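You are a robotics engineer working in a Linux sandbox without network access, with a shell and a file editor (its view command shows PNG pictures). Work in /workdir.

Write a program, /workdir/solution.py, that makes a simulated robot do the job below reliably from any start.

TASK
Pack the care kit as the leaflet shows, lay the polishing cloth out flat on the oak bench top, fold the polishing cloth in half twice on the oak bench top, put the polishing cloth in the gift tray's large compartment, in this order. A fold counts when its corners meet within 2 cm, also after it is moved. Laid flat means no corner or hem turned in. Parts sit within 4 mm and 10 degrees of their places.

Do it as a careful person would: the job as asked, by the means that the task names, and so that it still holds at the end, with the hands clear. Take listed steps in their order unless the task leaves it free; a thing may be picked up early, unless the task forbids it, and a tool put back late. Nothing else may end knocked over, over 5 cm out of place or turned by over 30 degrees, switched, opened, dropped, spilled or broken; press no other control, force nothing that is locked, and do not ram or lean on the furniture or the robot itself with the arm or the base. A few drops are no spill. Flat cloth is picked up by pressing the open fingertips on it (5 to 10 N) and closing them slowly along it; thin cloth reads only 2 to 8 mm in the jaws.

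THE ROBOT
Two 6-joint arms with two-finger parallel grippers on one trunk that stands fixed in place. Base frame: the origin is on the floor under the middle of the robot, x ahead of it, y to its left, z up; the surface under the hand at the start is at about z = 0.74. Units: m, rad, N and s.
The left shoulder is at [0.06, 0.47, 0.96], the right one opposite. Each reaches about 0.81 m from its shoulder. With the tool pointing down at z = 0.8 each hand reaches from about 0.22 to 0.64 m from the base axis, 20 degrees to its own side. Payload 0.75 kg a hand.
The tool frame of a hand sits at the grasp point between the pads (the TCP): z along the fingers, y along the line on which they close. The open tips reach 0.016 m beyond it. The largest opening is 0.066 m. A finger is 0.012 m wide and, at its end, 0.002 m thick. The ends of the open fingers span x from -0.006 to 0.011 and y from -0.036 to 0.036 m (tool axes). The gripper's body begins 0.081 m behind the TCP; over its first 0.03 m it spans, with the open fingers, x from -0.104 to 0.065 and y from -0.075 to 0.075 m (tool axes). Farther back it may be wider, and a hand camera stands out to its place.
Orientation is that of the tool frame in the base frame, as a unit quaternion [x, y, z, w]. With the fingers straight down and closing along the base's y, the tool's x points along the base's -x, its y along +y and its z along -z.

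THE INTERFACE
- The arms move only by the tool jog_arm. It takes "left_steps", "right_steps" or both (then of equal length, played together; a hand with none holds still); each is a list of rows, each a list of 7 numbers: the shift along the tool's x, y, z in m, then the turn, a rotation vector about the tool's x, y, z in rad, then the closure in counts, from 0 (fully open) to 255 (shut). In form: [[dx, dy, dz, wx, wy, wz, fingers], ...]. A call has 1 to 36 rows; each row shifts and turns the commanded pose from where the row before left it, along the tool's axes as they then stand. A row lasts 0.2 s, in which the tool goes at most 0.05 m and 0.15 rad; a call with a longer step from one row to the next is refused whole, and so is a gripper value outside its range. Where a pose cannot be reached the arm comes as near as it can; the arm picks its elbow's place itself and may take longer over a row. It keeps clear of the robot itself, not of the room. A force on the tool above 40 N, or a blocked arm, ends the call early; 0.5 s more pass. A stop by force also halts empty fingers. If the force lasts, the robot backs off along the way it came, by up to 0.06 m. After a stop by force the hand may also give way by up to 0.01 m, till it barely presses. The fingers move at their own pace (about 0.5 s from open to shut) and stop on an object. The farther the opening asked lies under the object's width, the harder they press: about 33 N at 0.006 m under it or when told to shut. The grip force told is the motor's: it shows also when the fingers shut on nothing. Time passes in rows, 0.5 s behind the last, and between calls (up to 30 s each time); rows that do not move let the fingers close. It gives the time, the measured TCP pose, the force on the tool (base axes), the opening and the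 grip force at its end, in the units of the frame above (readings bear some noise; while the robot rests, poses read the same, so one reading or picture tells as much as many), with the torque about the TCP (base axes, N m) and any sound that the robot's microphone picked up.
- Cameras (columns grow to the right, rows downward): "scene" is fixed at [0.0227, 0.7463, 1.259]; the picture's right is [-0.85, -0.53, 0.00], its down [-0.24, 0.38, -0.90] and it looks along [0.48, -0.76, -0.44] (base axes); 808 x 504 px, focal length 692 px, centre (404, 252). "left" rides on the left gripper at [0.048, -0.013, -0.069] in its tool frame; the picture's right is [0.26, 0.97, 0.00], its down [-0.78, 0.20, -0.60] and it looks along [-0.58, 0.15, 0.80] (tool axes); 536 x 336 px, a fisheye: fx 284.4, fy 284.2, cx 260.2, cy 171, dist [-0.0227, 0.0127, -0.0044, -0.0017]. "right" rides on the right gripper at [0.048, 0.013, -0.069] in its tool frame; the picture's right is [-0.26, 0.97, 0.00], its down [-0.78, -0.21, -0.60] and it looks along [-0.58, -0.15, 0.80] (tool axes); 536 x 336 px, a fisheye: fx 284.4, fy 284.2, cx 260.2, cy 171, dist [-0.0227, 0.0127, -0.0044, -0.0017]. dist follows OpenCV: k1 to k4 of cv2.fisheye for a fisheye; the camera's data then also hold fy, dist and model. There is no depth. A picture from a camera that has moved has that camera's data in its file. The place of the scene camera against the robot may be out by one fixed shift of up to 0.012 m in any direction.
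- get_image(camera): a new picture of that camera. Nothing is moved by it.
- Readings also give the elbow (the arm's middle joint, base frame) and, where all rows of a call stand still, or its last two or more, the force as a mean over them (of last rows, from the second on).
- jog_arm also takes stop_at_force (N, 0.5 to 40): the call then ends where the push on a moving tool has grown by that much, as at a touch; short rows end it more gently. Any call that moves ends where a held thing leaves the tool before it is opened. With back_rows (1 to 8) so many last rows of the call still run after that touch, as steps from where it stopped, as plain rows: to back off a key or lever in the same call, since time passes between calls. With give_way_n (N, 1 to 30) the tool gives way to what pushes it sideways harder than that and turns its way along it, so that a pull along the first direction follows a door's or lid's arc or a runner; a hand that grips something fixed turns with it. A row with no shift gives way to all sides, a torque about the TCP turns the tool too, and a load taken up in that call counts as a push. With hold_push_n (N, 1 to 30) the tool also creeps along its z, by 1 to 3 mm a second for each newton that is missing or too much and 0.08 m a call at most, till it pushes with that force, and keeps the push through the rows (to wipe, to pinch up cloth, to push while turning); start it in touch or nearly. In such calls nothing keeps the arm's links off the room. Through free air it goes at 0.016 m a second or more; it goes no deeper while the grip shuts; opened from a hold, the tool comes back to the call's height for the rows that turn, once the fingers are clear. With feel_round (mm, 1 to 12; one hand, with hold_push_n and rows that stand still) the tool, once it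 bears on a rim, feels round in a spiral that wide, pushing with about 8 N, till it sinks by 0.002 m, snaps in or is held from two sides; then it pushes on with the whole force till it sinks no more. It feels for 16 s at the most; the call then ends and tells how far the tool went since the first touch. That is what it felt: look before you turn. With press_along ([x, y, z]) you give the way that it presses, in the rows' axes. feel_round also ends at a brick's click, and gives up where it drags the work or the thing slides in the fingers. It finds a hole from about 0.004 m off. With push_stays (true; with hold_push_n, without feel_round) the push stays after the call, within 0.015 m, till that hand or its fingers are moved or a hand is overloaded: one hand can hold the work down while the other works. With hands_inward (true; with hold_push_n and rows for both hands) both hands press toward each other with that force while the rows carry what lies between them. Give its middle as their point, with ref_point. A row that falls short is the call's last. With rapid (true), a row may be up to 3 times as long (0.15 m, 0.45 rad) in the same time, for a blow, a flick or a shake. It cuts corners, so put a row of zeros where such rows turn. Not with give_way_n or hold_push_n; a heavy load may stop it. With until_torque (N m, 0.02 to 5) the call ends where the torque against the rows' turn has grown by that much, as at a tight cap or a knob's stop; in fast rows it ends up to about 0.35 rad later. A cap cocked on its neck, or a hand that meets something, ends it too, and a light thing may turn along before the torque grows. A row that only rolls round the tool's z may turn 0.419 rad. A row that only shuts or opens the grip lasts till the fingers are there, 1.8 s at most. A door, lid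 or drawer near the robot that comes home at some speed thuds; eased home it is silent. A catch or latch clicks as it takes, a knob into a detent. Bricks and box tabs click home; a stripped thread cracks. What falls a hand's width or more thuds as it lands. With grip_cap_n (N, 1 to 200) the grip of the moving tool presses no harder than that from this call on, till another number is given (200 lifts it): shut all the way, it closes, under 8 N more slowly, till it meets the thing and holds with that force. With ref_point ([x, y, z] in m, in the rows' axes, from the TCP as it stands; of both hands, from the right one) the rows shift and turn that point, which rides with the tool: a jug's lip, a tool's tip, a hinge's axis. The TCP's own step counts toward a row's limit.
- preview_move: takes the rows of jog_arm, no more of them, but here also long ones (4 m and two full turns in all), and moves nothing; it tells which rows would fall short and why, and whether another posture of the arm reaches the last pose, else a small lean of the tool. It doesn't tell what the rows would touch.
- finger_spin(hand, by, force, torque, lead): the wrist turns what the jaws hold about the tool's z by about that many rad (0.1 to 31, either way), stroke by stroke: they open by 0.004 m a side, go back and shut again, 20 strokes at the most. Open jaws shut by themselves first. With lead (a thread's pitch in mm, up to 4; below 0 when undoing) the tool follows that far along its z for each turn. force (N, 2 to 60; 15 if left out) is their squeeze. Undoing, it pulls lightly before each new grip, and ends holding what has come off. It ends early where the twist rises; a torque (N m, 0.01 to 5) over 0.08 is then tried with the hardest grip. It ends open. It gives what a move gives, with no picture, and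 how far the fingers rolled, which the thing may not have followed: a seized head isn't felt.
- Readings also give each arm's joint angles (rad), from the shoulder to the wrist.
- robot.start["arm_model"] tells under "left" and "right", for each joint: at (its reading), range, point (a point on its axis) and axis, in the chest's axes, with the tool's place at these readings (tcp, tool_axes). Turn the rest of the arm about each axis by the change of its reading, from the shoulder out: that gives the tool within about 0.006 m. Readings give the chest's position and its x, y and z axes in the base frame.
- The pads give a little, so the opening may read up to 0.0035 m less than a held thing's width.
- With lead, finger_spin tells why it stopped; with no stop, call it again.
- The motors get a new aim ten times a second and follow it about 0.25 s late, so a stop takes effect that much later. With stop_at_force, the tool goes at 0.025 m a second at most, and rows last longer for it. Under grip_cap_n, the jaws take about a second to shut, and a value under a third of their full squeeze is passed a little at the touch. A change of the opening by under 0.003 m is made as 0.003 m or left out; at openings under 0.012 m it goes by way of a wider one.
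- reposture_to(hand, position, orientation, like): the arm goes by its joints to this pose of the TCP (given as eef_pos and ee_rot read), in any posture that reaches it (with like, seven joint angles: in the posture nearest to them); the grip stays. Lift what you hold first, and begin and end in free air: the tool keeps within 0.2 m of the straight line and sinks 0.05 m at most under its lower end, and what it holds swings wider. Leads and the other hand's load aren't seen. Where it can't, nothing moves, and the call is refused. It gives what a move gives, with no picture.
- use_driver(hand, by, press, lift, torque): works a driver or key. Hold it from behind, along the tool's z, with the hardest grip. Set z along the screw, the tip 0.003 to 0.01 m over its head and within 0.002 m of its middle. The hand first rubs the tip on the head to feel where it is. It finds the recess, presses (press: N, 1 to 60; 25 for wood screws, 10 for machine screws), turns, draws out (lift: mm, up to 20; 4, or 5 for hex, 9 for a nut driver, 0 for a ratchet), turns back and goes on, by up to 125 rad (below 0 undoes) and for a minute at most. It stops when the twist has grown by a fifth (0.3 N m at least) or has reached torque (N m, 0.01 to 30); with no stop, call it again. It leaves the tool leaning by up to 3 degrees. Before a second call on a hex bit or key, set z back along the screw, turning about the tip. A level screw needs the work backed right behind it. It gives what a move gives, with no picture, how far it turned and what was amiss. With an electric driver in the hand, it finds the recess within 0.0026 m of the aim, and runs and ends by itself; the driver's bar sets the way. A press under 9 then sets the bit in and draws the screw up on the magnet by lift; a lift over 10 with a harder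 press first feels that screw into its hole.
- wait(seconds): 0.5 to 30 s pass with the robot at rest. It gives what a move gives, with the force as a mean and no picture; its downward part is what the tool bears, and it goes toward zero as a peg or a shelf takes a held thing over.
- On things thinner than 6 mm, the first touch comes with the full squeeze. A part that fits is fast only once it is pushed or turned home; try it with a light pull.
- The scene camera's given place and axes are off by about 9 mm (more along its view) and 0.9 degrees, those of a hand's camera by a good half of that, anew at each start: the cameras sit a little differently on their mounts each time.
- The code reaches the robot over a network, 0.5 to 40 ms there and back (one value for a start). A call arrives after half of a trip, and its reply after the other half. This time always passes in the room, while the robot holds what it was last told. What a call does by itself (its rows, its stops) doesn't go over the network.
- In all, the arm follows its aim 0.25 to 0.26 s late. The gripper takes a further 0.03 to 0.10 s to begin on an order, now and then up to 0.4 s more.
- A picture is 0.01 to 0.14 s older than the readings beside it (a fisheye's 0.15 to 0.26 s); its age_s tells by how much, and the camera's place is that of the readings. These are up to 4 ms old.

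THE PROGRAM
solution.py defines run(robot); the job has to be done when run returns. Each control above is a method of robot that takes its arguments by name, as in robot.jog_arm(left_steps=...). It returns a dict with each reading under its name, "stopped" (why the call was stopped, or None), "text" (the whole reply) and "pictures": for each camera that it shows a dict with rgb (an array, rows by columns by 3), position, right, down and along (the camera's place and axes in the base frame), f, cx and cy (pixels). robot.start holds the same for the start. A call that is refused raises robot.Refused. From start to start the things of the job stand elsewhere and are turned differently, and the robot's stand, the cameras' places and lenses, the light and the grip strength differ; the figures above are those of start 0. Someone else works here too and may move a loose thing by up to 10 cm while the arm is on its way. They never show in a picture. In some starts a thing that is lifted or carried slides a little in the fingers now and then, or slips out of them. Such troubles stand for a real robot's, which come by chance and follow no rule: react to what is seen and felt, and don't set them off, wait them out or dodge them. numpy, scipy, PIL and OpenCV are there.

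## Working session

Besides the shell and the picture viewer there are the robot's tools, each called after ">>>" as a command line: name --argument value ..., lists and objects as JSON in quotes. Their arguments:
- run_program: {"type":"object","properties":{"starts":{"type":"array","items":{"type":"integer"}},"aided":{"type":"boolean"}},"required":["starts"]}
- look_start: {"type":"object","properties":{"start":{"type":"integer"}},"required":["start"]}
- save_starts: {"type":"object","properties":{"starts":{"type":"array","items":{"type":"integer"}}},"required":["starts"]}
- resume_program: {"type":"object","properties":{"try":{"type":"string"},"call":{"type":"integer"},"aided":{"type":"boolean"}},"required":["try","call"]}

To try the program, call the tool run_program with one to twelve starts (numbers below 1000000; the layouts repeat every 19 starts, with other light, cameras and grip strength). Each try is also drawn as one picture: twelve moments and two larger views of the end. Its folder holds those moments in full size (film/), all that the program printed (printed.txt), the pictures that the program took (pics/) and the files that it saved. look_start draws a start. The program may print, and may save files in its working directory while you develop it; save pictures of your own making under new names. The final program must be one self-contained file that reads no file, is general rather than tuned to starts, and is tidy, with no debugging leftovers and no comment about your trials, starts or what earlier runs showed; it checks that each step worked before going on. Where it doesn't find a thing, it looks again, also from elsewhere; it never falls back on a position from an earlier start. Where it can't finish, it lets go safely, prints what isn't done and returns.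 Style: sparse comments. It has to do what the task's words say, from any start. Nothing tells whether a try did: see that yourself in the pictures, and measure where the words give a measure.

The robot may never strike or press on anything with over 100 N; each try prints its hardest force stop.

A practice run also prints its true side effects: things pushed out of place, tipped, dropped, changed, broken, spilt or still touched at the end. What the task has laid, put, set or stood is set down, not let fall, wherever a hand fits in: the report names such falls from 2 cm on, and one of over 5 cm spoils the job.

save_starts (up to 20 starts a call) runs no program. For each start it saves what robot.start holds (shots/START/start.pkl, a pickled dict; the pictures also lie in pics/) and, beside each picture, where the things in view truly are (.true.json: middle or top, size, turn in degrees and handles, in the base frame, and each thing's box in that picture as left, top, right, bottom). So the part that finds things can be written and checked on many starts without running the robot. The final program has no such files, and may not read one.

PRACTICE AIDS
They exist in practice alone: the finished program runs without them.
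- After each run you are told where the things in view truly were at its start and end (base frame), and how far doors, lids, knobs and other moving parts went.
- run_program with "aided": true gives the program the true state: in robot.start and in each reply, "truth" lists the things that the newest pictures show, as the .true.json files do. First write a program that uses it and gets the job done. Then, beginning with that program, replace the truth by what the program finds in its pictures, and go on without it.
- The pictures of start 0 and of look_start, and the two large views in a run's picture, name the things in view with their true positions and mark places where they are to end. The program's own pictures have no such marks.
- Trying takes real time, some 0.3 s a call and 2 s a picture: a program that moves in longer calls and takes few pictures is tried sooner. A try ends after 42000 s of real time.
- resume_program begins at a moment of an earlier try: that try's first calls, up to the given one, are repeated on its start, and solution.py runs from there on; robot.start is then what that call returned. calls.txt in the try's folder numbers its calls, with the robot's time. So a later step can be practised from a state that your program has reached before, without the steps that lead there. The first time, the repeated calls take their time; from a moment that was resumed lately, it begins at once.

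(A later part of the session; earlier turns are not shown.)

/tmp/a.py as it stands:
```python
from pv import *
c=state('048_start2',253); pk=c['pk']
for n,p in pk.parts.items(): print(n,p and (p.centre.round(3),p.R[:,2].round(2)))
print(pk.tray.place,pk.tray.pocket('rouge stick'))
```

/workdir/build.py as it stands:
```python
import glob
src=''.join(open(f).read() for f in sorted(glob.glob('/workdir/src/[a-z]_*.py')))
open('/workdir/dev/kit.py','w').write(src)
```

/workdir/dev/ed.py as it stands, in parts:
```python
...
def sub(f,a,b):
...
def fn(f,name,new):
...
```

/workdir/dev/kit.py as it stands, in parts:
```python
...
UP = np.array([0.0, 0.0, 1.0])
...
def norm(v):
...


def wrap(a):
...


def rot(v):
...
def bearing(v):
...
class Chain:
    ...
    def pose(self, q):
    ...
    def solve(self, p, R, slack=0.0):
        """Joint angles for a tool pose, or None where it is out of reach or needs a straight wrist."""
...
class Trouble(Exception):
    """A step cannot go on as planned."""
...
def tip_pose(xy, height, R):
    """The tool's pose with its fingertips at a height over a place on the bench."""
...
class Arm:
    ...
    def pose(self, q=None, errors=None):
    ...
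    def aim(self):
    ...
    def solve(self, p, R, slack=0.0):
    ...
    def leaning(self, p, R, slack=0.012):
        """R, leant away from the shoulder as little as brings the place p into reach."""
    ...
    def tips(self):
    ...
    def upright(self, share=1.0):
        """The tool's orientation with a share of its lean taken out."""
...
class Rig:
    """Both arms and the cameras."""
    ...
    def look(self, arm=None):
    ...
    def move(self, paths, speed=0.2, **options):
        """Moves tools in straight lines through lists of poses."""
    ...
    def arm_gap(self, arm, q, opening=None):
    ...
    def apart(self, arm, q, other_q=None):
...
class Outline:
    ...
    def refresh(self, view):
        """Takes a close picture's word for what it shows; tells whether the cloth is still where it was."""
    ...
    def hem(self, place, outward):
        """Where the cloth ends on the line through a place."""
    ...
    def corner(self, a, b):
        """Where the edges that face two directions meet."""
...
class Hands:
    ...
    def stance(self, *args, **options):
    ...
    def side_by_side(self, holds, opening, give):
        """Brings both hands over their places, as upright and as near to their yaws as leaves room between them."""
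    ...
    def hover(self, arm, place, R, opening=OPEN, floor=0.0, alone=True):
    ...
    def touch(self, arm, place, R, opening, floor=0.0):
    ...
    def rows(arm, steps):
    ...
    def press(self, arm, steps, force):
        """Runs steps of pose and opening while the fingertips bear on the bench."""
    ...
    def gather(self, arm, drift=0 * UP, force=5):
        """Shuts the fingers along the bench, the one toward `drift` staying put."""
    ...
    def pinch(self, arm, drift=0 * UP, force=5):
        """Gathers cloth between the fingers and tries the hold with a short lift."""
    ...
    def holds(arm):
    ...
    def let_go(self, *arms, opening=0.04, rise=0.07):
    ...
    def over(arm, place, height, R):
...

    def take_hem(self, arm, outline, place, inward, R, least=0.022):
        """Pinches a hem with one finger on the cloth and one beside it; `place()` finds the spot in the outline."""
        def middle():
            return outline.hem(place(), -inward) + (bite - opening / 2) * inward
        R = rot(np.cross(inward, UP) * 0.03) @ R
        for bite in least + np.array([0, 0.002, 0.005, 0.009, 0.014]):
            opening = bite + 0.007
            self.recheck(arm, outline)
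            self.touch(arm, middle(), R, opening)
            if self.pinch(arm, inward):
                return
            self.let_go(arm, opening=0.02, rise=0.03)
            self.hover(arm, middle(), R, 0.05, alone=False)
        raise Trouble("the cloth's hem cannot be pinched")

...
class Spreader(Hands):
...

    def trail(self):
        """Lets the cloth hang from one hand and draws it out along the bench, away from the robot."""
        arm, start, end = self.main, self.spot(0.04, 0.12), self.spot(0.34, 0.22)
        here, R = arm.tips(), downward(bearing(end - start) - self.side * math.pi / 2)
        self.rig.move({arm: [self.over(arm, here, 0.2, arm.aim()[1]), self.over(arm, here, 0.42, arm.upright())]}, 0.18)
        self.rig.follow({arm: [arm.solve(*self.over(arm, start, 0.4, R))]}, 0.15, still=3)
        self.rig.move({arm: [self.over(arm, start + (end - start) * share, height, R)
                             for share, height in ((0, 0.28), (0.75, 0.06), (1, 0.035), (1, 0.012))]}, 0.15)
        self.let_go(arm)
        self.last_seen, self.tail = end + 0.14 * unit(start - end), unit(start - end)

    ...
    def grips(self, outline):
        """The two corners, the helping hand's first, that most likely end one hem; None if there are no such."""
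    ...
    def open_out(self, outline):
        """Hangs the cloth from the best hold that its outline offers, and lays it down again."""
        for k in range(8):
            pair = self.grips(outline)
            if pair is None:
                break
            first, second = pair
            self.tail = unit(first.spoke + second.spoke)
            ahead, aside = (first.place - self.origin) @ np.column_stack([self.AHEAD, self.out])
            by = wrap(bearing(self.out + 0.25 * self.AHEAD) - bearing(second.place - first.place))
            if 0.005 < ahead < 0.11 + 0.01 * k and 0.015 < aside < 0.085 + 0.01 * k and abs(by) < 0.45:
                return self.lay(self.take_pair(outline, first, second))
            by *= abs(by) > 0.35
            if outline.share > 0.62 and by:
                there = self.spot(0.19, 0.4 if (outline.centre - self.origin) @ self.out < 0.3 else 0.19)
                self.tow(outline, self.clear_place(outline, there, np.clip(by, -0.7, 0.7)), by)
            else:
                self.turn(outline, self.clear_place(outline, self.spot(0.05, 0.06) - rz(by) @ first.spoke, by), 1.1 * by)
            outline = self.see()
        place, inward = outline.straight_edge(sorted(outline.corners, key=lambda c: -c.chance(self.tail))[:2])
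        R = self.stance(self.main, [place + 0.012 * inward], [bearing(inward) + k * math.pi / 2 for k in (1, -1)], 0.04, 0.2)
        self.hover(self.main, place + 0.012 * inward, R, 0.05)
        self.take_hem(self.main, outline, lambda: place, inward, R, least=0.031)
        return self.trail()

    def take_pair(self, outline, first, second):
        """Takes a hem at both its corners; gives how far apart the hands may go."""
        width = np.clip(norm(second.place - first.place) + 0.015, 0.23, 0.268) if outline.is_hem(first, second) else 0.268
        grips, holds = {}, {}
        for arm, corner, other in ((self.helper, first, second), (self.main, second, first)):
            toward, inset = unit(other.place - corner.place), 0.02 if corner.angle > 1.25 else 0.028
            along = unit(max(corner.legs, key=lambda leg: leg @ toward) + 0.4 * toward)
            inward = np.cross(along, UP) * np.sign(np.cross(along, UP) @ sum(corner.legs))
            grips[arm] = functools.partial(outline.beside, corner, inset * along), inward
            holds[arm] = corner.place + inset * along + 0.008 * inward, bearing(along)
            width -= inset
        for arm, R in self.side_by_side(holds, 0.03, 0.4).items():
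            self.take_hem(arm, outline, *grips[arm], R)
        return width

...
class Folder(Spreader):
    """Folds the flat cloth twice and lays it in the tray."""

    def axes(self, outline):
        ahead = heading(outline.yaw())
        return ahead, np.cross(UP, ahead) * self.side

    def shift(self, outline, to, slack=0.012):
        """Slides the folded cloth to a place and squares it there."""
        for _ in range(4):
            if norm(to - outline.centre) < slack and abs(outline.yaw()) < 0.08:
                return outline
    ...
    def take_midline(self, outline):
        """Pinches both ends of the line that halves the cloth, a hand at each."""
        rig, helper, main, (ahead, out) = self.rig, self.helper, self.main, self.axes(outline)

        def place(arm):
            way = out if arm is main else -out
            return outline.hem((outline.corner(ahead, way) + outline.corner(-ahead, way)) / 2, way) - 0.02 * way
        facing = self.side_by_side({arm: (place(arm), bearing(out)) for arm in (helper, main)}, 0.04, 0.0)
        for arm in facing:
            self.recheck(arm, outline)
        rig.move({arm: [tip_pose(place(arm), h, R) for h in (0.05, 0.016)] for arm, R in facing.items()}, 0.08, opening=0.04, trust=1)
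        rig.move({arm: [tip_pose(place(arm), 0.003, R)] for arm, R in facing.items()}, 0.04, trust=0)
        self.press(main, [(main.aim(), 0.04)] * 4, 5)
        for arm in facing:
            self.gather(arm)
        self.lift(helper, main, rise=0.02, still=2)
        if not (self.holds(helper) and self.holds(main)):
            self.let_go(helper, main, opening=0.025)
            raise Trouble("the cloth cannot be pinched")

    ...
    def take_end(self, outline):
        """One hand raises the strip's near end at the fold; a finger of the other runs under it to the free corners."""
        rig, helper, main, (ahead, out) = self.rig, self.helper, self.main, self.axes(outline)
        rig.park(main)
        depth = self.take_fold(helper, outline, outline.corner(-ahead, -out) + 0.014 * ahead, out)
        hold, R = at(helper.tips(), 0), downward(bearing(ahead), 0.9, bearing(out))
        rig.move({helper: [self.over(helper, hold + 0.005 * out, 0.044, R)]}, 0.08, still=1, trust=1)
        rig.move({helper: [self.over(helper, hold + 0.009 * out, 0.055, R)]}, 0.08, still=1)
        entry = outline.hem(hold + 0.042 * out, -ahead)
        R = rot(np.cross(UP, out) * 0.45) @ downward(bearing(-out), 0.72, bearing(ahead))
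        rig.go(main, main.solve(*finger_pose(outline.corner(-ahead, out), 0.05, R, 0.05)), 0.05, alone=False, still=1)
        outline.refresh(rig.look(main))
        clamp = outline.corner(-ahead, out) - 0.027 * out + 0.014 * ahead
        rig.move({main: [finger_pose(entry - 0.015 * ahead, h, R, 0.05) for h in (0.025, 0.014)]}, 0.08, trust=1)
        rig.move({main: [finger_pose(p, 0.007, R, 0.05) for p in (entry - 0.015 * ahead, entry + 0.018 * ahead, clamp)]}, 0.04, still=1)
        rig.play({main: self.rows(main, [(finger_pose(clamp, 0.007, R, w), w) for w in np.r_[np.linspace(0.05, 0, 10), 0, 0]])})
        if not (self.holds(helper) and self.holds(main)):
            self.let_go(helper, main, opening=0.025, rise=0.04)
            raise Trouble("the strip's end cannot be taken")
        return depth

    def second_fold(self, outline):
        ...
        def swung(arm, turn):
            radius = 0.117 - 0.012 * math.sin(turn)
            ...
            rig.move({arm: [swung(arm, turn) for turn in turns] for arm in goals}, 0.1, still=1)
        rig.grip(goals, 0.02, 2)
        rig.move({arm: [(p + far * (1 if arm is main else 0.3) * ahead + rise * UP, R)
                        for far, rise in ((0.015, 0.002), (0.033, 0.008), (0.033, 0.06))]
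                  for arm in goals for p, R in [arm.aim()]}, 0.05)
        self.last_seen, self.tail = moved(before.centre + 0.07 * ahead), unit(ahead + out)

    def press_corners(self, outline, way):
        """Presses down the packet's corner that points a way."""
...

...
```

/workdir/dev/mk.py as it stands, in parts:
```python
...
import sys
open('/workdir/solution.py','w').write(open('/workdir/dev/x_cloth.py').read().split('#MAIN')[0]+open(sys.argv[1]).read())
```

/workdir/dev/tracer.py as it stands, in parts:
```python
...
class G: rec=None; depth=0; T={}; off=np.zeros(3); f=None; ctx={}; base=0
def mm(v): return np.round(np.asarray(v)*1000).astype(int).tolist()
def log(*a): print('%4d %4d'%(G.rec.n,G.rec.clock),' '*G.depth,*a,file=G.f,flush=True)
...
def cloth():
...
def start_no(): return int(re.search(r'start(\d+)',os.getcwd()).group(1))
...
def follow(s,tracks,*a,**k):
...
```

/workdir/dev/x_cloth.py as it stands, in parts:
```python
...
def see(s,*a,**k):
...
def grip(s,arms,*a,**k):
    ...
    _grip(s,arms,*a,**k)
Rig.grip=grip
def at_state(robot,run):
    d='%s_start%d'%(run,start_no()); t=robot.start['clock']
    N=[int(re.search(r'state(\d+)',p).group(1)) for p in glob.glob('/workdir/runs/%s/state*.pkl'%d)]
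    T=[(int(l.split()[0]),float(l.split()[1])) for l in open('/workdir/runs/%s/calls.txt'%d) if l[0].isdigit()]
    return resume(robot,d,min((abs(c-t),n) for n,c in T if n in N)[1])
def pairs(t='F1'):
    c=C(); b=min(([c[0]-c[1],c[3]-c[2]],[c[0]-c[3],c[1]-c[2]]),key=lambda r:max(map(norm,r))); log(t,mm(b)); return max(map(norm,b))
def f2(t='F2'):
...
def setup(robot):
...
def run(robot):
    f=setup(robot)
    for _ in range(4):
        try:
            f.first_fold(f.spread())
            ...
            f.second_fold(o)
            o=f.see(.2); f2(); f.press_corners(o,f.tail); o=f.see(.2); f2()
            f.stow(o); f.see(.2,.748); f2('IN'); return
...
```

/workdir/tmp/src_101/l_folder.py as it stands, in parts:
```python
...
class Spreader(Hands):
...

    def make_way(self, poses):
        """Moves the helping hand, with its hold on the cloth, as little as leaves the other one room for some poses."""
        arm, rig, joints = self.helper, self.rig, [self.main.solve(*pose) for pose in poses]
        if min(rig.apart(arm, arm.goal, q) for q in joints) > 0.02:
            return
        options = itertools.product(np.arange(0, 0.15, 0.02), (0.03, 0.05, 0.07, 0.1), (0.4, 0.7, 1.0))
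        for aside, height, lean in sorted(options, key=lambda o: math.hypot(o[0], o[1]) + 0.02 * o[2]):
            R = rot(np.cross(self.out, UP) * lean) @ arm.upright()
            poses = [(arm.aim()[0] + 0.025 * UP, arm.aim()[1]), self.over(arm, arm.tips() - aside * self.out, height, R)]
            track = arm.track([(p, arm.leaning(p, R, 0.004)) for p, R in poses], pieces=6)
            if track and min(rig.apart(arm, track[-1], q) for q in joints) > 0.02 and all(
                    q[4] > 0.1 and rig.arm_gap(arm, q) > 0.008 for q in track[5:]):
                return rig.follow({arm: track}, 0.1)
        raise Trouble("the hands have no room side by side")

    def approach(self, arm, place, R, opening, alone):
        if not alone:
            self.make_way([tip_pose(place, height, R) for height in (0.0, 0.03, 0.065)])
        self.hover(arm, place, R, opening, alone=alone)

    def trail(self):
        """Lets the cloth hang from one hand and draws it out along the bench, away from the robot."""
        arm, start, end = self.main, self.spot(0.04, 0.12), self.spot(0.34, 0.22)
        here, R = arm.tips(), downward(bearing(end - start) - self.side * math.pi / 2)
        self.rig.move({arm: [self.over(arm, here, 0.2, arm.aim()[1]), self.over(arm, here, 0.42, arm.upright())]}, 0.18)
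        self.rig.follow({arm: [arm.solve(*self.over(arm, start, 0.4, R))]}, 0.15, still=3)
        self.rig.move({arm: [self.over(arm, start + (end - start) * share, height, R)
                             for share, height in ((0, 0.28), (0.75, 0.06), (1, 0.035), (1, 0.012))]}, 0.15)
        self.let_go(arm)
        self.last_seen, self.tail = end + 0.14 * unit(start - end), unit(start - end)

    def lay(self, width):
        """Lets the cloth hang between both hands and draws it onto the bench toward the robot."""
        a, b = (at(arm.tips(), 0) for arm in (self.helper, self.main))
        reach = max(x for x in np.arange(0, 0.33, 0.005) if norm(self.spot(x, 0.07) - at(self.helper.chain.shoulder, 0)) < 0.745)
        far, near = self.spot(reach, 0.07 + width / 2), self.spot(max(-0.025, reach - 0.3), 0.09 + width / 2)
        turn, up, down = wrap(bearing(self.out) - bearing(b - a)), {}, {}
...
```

```bash
cd /workdir/dev; cp -r ../src ../tmp/src_105; cat > /tmp/e1.py <<'EOF'
from ed import *
fn('l','take_hem','')
sub('l','''    def trail(self):''','''    def make_way(self, poses):
        """Moves the helping hand, with its hold on the cloth, as little as leaves the other one room for some poses."""
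        arm, rig, joints = self.helper, self.rig, [self.main.solve(*pose) for pose in poses]

        def clear(q):
            return min(rig.apart(arm, q, other) for other in joints) > 0.02 and norm(arm.pose(q)[0] - poses[0][0]) > 0.11
        if clear(arm.goal):
            return
        options = itertools.product(np.arange(0, 0.15, 0.02), (0.03, 0.05, 0.07, 0.1), (0.4, 0.7, 1.0))
        for aside, height, lean in sorted(options, key=lambda o: math.hypot(o[0], o[1]) + 0.02 * o[2]):
            R = rot(np.cross(self.out, UP) * lean) @ arm.upright()
            path = [(arm.aim()[0] + 0.025 * UP, arm.aim()[1]), self.over(arm, arm.tips() - aside * self.out, height, R)]
            track = arm.track([(p, arm.leaning(p, R, 0.004)) for p, R in path], pieces=6)
            if track and clear(track[-1]) and all(q[4] > 0.1 and rig.arm_gap(arm, q) > 0.008 for q in track[5:]):
                return rig.follow({arm: track}, 0.1)
        raise Trouble("the hands have no room side by side")

    def take_hem(self, arm, outline, place, inward, yaw, least=0.022, alone=True):
        """Pinches a hem with one finger on the cloth and one beside it; `place()` finds the spot in the outline."""
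        def middle():
            return outline.hem(place(), -inward) + (bite - opening / 2) * inward
        for bite in least + np.array([0, 0.002, 0.005, 0.009, 0.014]):
            opening = bite + 0.007
            R = rot(np.cross(inward, UP) * 0.03) @ self.stance(arm, [middle()], [yaw], opening, 0.2)
            if not alone:
                self.make_way([tip_pose(middle(), height, R) for height in (0.0, 0.03, 0.065)])
            self.hover(arm, middle(), R, 0.05, alone=alone)
            if not outline.refresh(self.rig.look(arm)) and alone:
                raise Trouble("the cloth has moved")
            self.touch(arm, middle(), R, opening)
            if self.pinch(arm, inward):
                return
            self.let_go(arm, opening=0.02, rise=0.03)
        raise Trouble("the cloth's hem cannot be pinched")

    def trail(self):''')
sub('l','''        R = self.stance(self.main, [place + 0.012 * inward], [bearing(inward) + k * math.pi / 2 for k in (1, -1)], 0.04, 0.2)
        self.hover(self.main, place + 0.012 * inward, R, 0.05)
        self.take_hem(self.main, outline, lambda: place, inward, R, least=0.031)
''','''        self.take_hem(self.main, outline, lambda: place, inward, wrap(2 * bearing(inward) + math.pi) / 2, least=0.031)
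''')
sub('l','''        grips, holds = {}, {}
''','')
sub('l','''            grips[arm] = functools.partial(outline.beside, corner, inset * along), inward
            holds[arm] = corner.place + inset * along + 0.008 * inward, bearing(along)
''','''            place = functools.partial(outline.beside, corner, inset * along)
            self.take_hem(arm, outline, place, inward, bearing(along), alone=arm is self.helper)
''')
sub('l','''        for arm, R in self.side_by_side(holds, 0.03, 0.4).items():
            self.take_hem(arm, outline, *grips[arm], R)
''','')
fn('m','press_corners','')
sub('m','''            return outline.hem((outline.corner(ahead, way) + outline.corner(-ahead, way)) / 2, way) - 0.02 * way
''','''            middle = (outline.corner(ahead, way) + outline.corner(-ahead, way)) / 2 + 0.0025 * (arm is helper) * ahead
            return outline.hem(middle, way) - 0.02 * way
''')
sub('m','''        self.press(main, [(main.aim(), 0.04)] * 4, 5)
        for arm in facing:
            self.gather(arm)
''','''        self.press(main, [(main.aim(), 0.04)] * 4, 5)
        for arm in facing:
            self.gather(arm, force=8)
''')
EOF
python3 /tmp/e1.py 2>&1 || PYTHONPATH=. python3 /tmp/e1.py; cat x_r.py; cat s3.py s5.py; cat tracer.py
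```

```text
Traceback (most recent call last):
  File "/tmp/e1.py", line 1, in <module>
    from ed import *
ModuleNotFoundError: No module named 'ed'
def meas(t):
    c=C(); log(t,'diag',mm([norm(c[0]-c[2])-.396,norm(c[1]-c[3])-.396]),'sides',mm([norm(c[i]-c[i-1]) for i in range(4)]),'z',mm(c[:,2]-.74))
def stretch(f,o,a,b,way,length,force):
    h,m=f.helper,f.main
    Rh=f.stance(h,[a],[-.85],.012,.4); Rm=f.stance(m,[b,b+length*way],[bearing(f.out),0],.012,.4)
    f.rig.park(m); f.hover(h,a,Rh,.012); f.hover(m,b,Rm,.012,alone=False)
    f.touch(h,a,Rh,.012); f.press(h,[(h.aim(),.012)]*5,8)
    f.touch(m,b,Rm,.012); f.press(m,[(tip_pose(b+t*way,.003,Rm),.012) for t in np.r_[0,0,0,np.linspace(0,length,int(length/.006)+2),length]],force)
    f.rig.look(m); meas(' taut'); f.lift(m); f.lift(h,trust=1); o=f.see(); meas(' after'); return o
@guarded
def run(robot):
    f=at_state(robot,'102')['f']; o=f.see(); meas('start'); del f.rig.room['parts']
    A,O=f.AHEAD,f.out; w=unit(O-A)
    o=stretch(f,o,np.array([.465,-.09,0]),o.extreme(w)-.04*w,w,.012,3)
    o=stretch(f,o,np.array([.465,-.09,0]),o.extreme(w)-.05*w,w,.03,3)
    o=stretch(f,o,np.array([.465,-.09,0]),o.extreme(w)-.07*w,w,.075,1.5)
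    f.first_fold(o); f.see(.25); pairs()
import re,glob,sys,numpy as np
def C(l): return np.array(eval(re.search(r'\[\[\S*\]\]',l).group(0)),float)
f=lambda v:str(np.round(v).astype(int).tolist()).replace(' ','')
print('tips-L1 | L2-L1 | L3,L4 - tips at release | moved L1 L3 L4 | left tips - right tips')
for run in sys.argv[1:]:
  for d in sorted(glob.glob('/workdir/runs/%s_*'%run)):
    L=open(d+'/log.txt').read().split('\n'); g=lambda p:[l for l in L if p in l and 'RAISED' not in l]
    if not g('second_fold@'): continue
    l=g('release')[-1]; T=np.array([eval(x) for x in re.findall(r'\[[^\[\]]*\]',l)[:2]]); r=C(l); e=C(g('second_fold@')[0]); s=C(g('take_fold@')[0])
    o=np.argsort(s[:,0]); L4,L3=sorted(o[:2],key=lambda i:s[i,2]); L1,L2=sorted(o[2:],key=lambda i:s[i,2])
    print(run,d.split('start')[1].rjust(2),f(T[1]-r[L1]),f(r[L2]-r[L1]),'|',f(r[[L3,L4]]-T[1]),'|',f((e-r)[[L1,L3,L4]]),'|',f(T[0]-T[1]),g('take_end@')[0].split()[4])
"""s5.py RUNS: F2 far corner: estimate - truth, and its motion till release"""
from off import *
import tracer
from tracer import mm
for d in sorted(sum((glob.glob('/workdir/runs/%s_*'%r) for r in sys.argv[1:]),[])):
    lines=open(d+'/log.txt').read().split('\n'); g=lambda p:[l for l in lines if p in l and 'RAISED' not in l]
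    if not g('second_fold@'): continue
    L,arms,V=replay(d); ctx=tracer.U(open(sorted(glob.glob(d+'/state*.pkl'),key=len)[-1],'rb')).load(); f=ctx[0]['f']; off=ctx[1]
    for x in f.rig.arms: arms[x.side].errors=x.errors
    i=lines.index(g('take_end@')[0]); m=re.match(r'\s*(\d+)\s+\d+\s+see@(\d+)',[l for l in lines[:i] if 'see@' in l][-1]); n0=int(lines[i].split()[0])
    vs=[v for v in V if int(m.group(2))<v.n<=int(m.group(1))]; W=[v for v in V if v.n>n0 and v.tag=='second_fold']
    for v in vs+W: v.update()
    T=lambda v:np.array([t for t in v.truth if t['name']=='polishing cloth'][0]['own_corners'])+off
    o=Outline(vs); a,b=f.axes(o); c=o.corner(a,b); t=T(vs[-1]); k=min(np.argsort(t[:,0])[2:],key=lambda i:t[i,2]); s='%s %s'%(d.split('/')[-1].replace('start',''),mm((c-t[k])[:2]))
    for j in range(0,len(W),2):
        try: e=mm((o.slide(W[j:j+2],a,.07,.23)(c)-T(W[j])[k])[:2])
        except Trouble: e='?'
        s+=' |%s mv%s'%(e,mm((T(W[-1])[k]-T(W[j])[k])[:2]))
    print(s.replace(', ',','))
"""dev harness: traces kit methods into log.txt, saves states for resuming"""
import sys,os,re,time,pickle,functools,traceback,io; sys.path[:0]=['/workdir/dev']
import kit
from kit import *
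from rec import Rec
np.set_printoptions(precision=4,suppress=True,linewidth=200)
class G: rec=None; depth=0; T={}; off=np.zeros(3); f=None; ctx={}; base=0
def mm(v): return np.round(np.asarray(v)*1000).astype(int).tolist()
def log(*a): print('%4d %4d'%(G.rec.n,G.rec.clock),' '*G.depth,*a,file=G.f,flush=True)
def truth(n):
    for t in G.rec.truth or []: G.T[t['name']]=t
    return G.T.get(n)
def cloth():
    c=truth('polishing cloth')
    return '' if not c else '%s %.2f'%(str(mm(np.array(c['own_corners'])+G.off-[0,0,.74])).replace(' ',''),c['lies_open'])
def start_no(): return int(re.search(r'start(\d+)',os.getcwd()).group(1))
class P(pickle.Pickler):
    def persistent_id(s,o):
        if isinstance(o,Rec): return 'rec'
        if isinstance(o,View): return 'view'
kit.Lens.__getstate__=lambda s:{k:v for k,v in s.__dict__.items() if k!='grid'}
def _set(s,d): s.__dict__.update(d); s.grid=s.rays(np.dstack(np.meshgrid(np.arange(s.shape[1]),np.arange(s.shape[0]))))
kit.Lens.__setstate__=_set
class U(pickle.Unpickler):
    def persistent_load(s,k): return G.rec if k=='rec' else None
def save():
    with open('state%d.pkl'%G.rec.n,'wb') as f: P(f).dump((G.ctx,G.off,G.T))
def restore(d,n):
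    G.ctx,G.off,G.T=U(open('/workdir/runs/%s/state%d.pkl'%(d,n),'rb')).load(); G.rec.n=n; return G.ctx
def begin(robot):
    G.rec=Rec(robot); G.f=open('log.txt','w'); return G.rec
def brief(r):
    if isinstance(r,Outline): return 'share %.2f'%r.share+(' c%s short %d '%(mm(r.centre[:2]),r.shortfall()[0]*1000) if r.share>.04 else '')
    if isinstance(r,Basket): return '%s %.0f'%(mm(r.place[:2]),math.degrees(r.yaw))
    if isinstance(r,np.ndarray): return str(mm(r)) if r.size<4 else ''
    if isinstance(r,Arm): return r.side
    if isinstance(r,(bool,np.bool_,str)): return str(r)
    if isinstance(r,float): return '%.3f'%r
    if hasattr(r,'brief'): return r.brief()
    return ''
def trace(cls,names,saving=(),state=cloth):
    for n in names.split():
        def w(fn,n=n):
            @functools.wraps(fn)
            def g(s,*a,**k):
                if n in saving: save()
                n0=G.rec.n; G.depth+=1; tag=G.rec.tag; G.rec.tag=n
                try: r=fn(s,*a,**k)
                except Exception as e:
                    G.depth-=1; G.rec.tag=tag; log('%s@%d'%(n,n0),'RAISED',repr(e)[:110]); raise
                G.depth-=1; G.rec.tag=tag; log('%s@%d'%(n,n0),brief(a[0]) if a and isinstance(a[0],(Arm,str)) else '',brief(r),'w%.1f/%.1f'%tuple(x.width*1000 for x in s.rig.arms),state()); return r
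            return g
        setattr(cls,n,w(getattr(cls,n)))
_follow=Rig.follow
def follow(s,tracks,*a,**k):
    for arm,t in tracks.items():
        t=[arm.goal]+list(t)
        if len(t)==2: t=list(np.linspace(t[0],t[1],6))
        t=t[::max(1,len(t)//12)]+t[-1:]
        pts=np.vstack([p+np.vstack([finger_points(round(arm.width,3)),HAND_BODY])@R.T for p,R in map(arm.pose,t)])
        for n,so in s.room.items():
            if n not in('bench','unseen') and so and n not in G.ctx.get('quiet',()):
                g=min(x.gaps(pts).min() for x in so)
                if g<.003: log('  near',arm.side,n,round(g*1000))
    T={a:[a.goal]+list(tracks.get(a,[a.goal]*len(next(iter(tracks.values()))))) for a in s.arms}
    g=min(s.apart(s.left,a,b) for a,b in list(zip(T[s.left],T[s.right]))[::3])
    if g<0: log('  arms apart',round(g*1000))
    try: return _follow(s,tracks,*a,**k)
    except Stopped as e: log('  stopped',str(e)[:100]); raise
Rig.follow=follow
def guarded(fn):
    def run(robot):
        try: fn(robot)
        except Exception as ex:
            log('EXC',repr(ex),[(f.name,f.lineno) for f in traceback.extract_tb(ex.__traceback__) if f.name!='g'][1:])
    return run
def cached(rig):
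    """calibration and bench of starts 0-18 from the stored survey"""
    E,pl,T=pickle.load(open('/workdir/tmp/cal%d.pkl'%start_no(),'rb')); bench,basket=pickle.load(open('/workdir/tmp/bench%d.pkl'%start_no(),'rb'))
    for a in rig.arms: a.errors=E[a.side]
    tray=Tray(pl); G.off=at(pl[:2]-T['gift tray']['centre'][:2],0); G.T=T
    rig.room.update(bench.solids,tray=tray.solids(),basket=basket.solids())
    return tray,bench,basket
def resume(robot,d,n,call=None):
    begin(robot); c=restore(d,n); rig=c['f'].rig
    if call:
        G.rec.n=call
        for a in rig.arms: a.read(robot.start); a.rest(); a.opening=0 if a.width<.02 else a.width
    return c
def pic(*cs):
    for c in cs or ['scene']: G.rec.get_image(camera=c)
    log('pic',*[mm(a.tips()-[0,0,.74]) for a in G.ctx['f'].rig.arms],cloth())
def stepwise(rig,*cs):
    mv=rig.move
    def move(paths,*a,**k):
        for i in range(len(next(iter(paths.values())))):
            mv({x:p[i:i+1] for x,p in paths.items()},*a,**k); pic(*cs)
    rig.move=move
```

```bash
cd /workdir/dev; cat > /tmp/e2.py <<'EOF'
from ed import *
sub('m','''{arm: (place(arm), bearing(out)) for arm in (helper, main)}''','''{arm: (place(arm), bearing(out) + self.side * self.TWIST) for arm in (helper, main)}''')
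sub('m','''    """Folds the flat cloth twice and lays it in the tray."""
''','''    """Folds the flat cloth twice and lays it in the tray."""
    TWIST = 0.2
''')
sub('m','''- 0.027 * out + 0.014 * ahead''','''- 0.027 * out + 0.017 * ahead''')
sub('m','''        rig.grip(goals, 0.02, 2)
        rig.move({arm: [(p + far * (1 if arm is main else 0.3) * ahead + rise * UP, R)
                        for far, rise in ((0.015, 0.002), (0.033, 0.008), (0.033, 0.06))]
''','''        rig.play({arm: self.rows(arm, [((p + (arm is main) * R[:, 1] * np.sign(R[2, 1]) * w / 2, R), w) for w in (0.009, 0.018)])
                  for arm in goals for p, R in [arm.aim()]}, trust=0)
        rig.move({arm: [(p + far * (1 if arm is main else 0.3) * ahead + rise * UP, R)
                        for far, rise in ((0.015, 0.004), (0.032, 0.012), (0.036, 0.06))]
''')
sub('/workdir/dev/x_cloth.py',"f2(); f.press_corners(o,f.tail); o=f.see(.2); f2()","f2()")
sub('/workdir/dev/x_cloth.py',"    f=setup(robot)\n    for _","    f=setup(robot); f.TWIST=.2*(start_no()%2)\n    for _")
sub('/workdir/dev/x_cloth.py',"Rig.grip=grip\n","""Rig.grip=grip
_play=Rig.play
def play(s,rows,*a,**k):
    if G.rec.tag=='second_fold' and len(rows)==2 and len(rows[s.left])==2: s.look(s.right); log('release',*[mm(x.tips()-[0,0,.74]) for x in rows],cloth())
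    _play(s,rows,*a,**k)
Rig.play=play
""")
EOF
PYTHONPATH=. python3 /tmp/e2.py; python3 ../build.py; cat a.py; python3 a.py
```

```text
from stub import *
class O(Outline):
    def __init__(s,c,half,yaw=0):
        s.z=.742; s.blur=np.zeros(s.PLAN.shape,np.float32); s.trace(s.PLAN.fill(rectangle(c,yaw,np.array(half)))); s.hidden=[]
    def refresh(s,v): return True
    def slide(s,v,way,d,far): return lambda p:p-way*(s.extreme(way)[0]-.128-max(bench.front+.062,.29))
SL=.17
for k in (5,14):
    rig,tray,bench,basket=make(k); packed(rig,tray); rig.look=lambda a=None:None
    f=Folder(rig,tray,bench,basket,-1); f.basket=Basket(f.spot(.47,.45),0.); rig.room['basket']=f.basket.solids()
    flat=lambda yaw=0,a=0,b=0:O(f.home+np.array([a+.12*yaw,b,0]),(.137,.137),yaw); strip=lambda yaw=0,a=0,b=0:O(f.spot(.475-f.origin[0]+a,.146+b),(.137,.069),yaw)
    f.see=lambda *a:(rig.park(f.helper),O(f.spot(.14,.23),(.07,.07)))[1]
    T={}; f.shift=lambda o,*a:o
    for v in ((0,0,0),(.09,0,0),(-.09,0,0),(0,.011,0),(0,-.011,0),(0,0,.011),(0,0,-.011)):
        T['f1%s'%(v,)]=lambda v=v:f.first_fold(flat(*v)); T['f2%s'%(v,)]=lambda v=v:f.second_fold(strip(v[0]*.8,*v[1:]))
    T['stow']=lambda:f.stow(O(f.spot(.12,.13),(.07,.07)))
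    def heap(d,by,a=.05,b=.06):
        o=O(f.home,(.1,.1)); p=f.spot(a,b); u=rz(by)@f.out; v=rz(by)@f.AHEAD
        o.trace(o.PLAN.fill([q[:2] for q in (p,p+d/2*u+.015*v,p+d*u,p+d*u+.1*v,p+d/2*u+.24*v,p+.1*v-.01*u)]))
        c=[min(o.corners,key=lambda c:norm(c.place-q)) for q in (p,p+d*u)]; f.tow=lambda *a:None; w=f.take_pair(o,*c); f.lay(w)
    for v in itertools.product((.085,.11,.16),(-.2,.25,.69),(.02,.1)): T['pair%s'%(v,)]=lambda v=v:heap(*v)
    for i in range(4):
        for a,b in ((0,0),(.07,.03),(0,.24)): T['sm%s'%((i,a,b),)]=lambda i=i,o=flat(0,a,b):f.smooth(f.main,o.square()[i],unit(o.square()[i]-o.centre))
    for name,fn in T.items():
        if len(sys.argv)>1 and not re.match(sys.argv[1],name): continue
        try:
            rig.park(f.helper); rig.park(f.main); fn(); r=report(rig,.005)
            if r.get('apart',-9)>-7: del r['apart']
            if r: print(k,name,r)
        except Trouble as e:
            import traceback; print(k,name,e,getattr(Arm,'why',''),[(x.name,x.lineno) for x in traceback.extract_tb(e.__traceback__)][2:]); Arm.why=''; report(rig)
            for a in rig.arms: put(a,(a.chain.shoulder+[.27,-.05*a.outward,.07],downward(0)))
5 stow {'tray': 3}
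5 sm(2, 0, 0.24) the hand has no room at the cloth  [('smooth', 1803), ('stance', 1729)]
5 sm(3, 0, 0.24) the hand has no room at the cloth  [('smooth', 1803), ('stance', 1729)]
14 f1(-0.09, 0, 0) the hands have no room side by side  [('first_fold', 2182), ('take_midline', 2167), ('side_by_side', 1745)]
14 f1(0, 0.011, 0) the hands have no room side by side  [('first_fold', 2182), ('take_midline', 2167), ('side_by_side', 1745)]
14 f1(0, 0, -0.011) the hands have no room side by side  [('first_fold', 2182), ('take_midline', 2167), ('side_by_side', 1745)]
14 sm(2, 0, 0.24) the hand has no room at the cloth  [('smooth', 1803), ('stance', 1729)]
14 sm(3, 0, 0.24) the hand has no room at the cloth  [('smooth', 1803), ('stance', 1729)]
```

```bash
cd /workdir/dev; python3 - <<'EOF'
from ed import *
sub('m','for arm in (helper, main)}, 0.04, 0.0)','for arm in (helper, main)}, 0.04, 0.2)')
EOF
python3 ../build.py; python3 a.py f1; cp x_cloth.py ../solution.py; python3 smoke.py 100_start15 2>&1 | tail -5
```

```text
 166  340    take_fold@161 left 0.010 w2.1/65.9 [[616,-228,1],[337,-228,1],[341,-227,12],[607,-232,6]] 0.50
 173  370   take_end@160  0.010 w16.0/16.4 [[435,-228,1],[431,-226,25],[438,-223,22],[427,-227,2]] 0.25
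 175  372  second_fold@149 RAISED SystemError('end of record')
 175  372  EXC SystemError('end of record') [('run', 50), ('second_fold', 2262), ('look', 545), ('call', 15), ('call', 13)]
```

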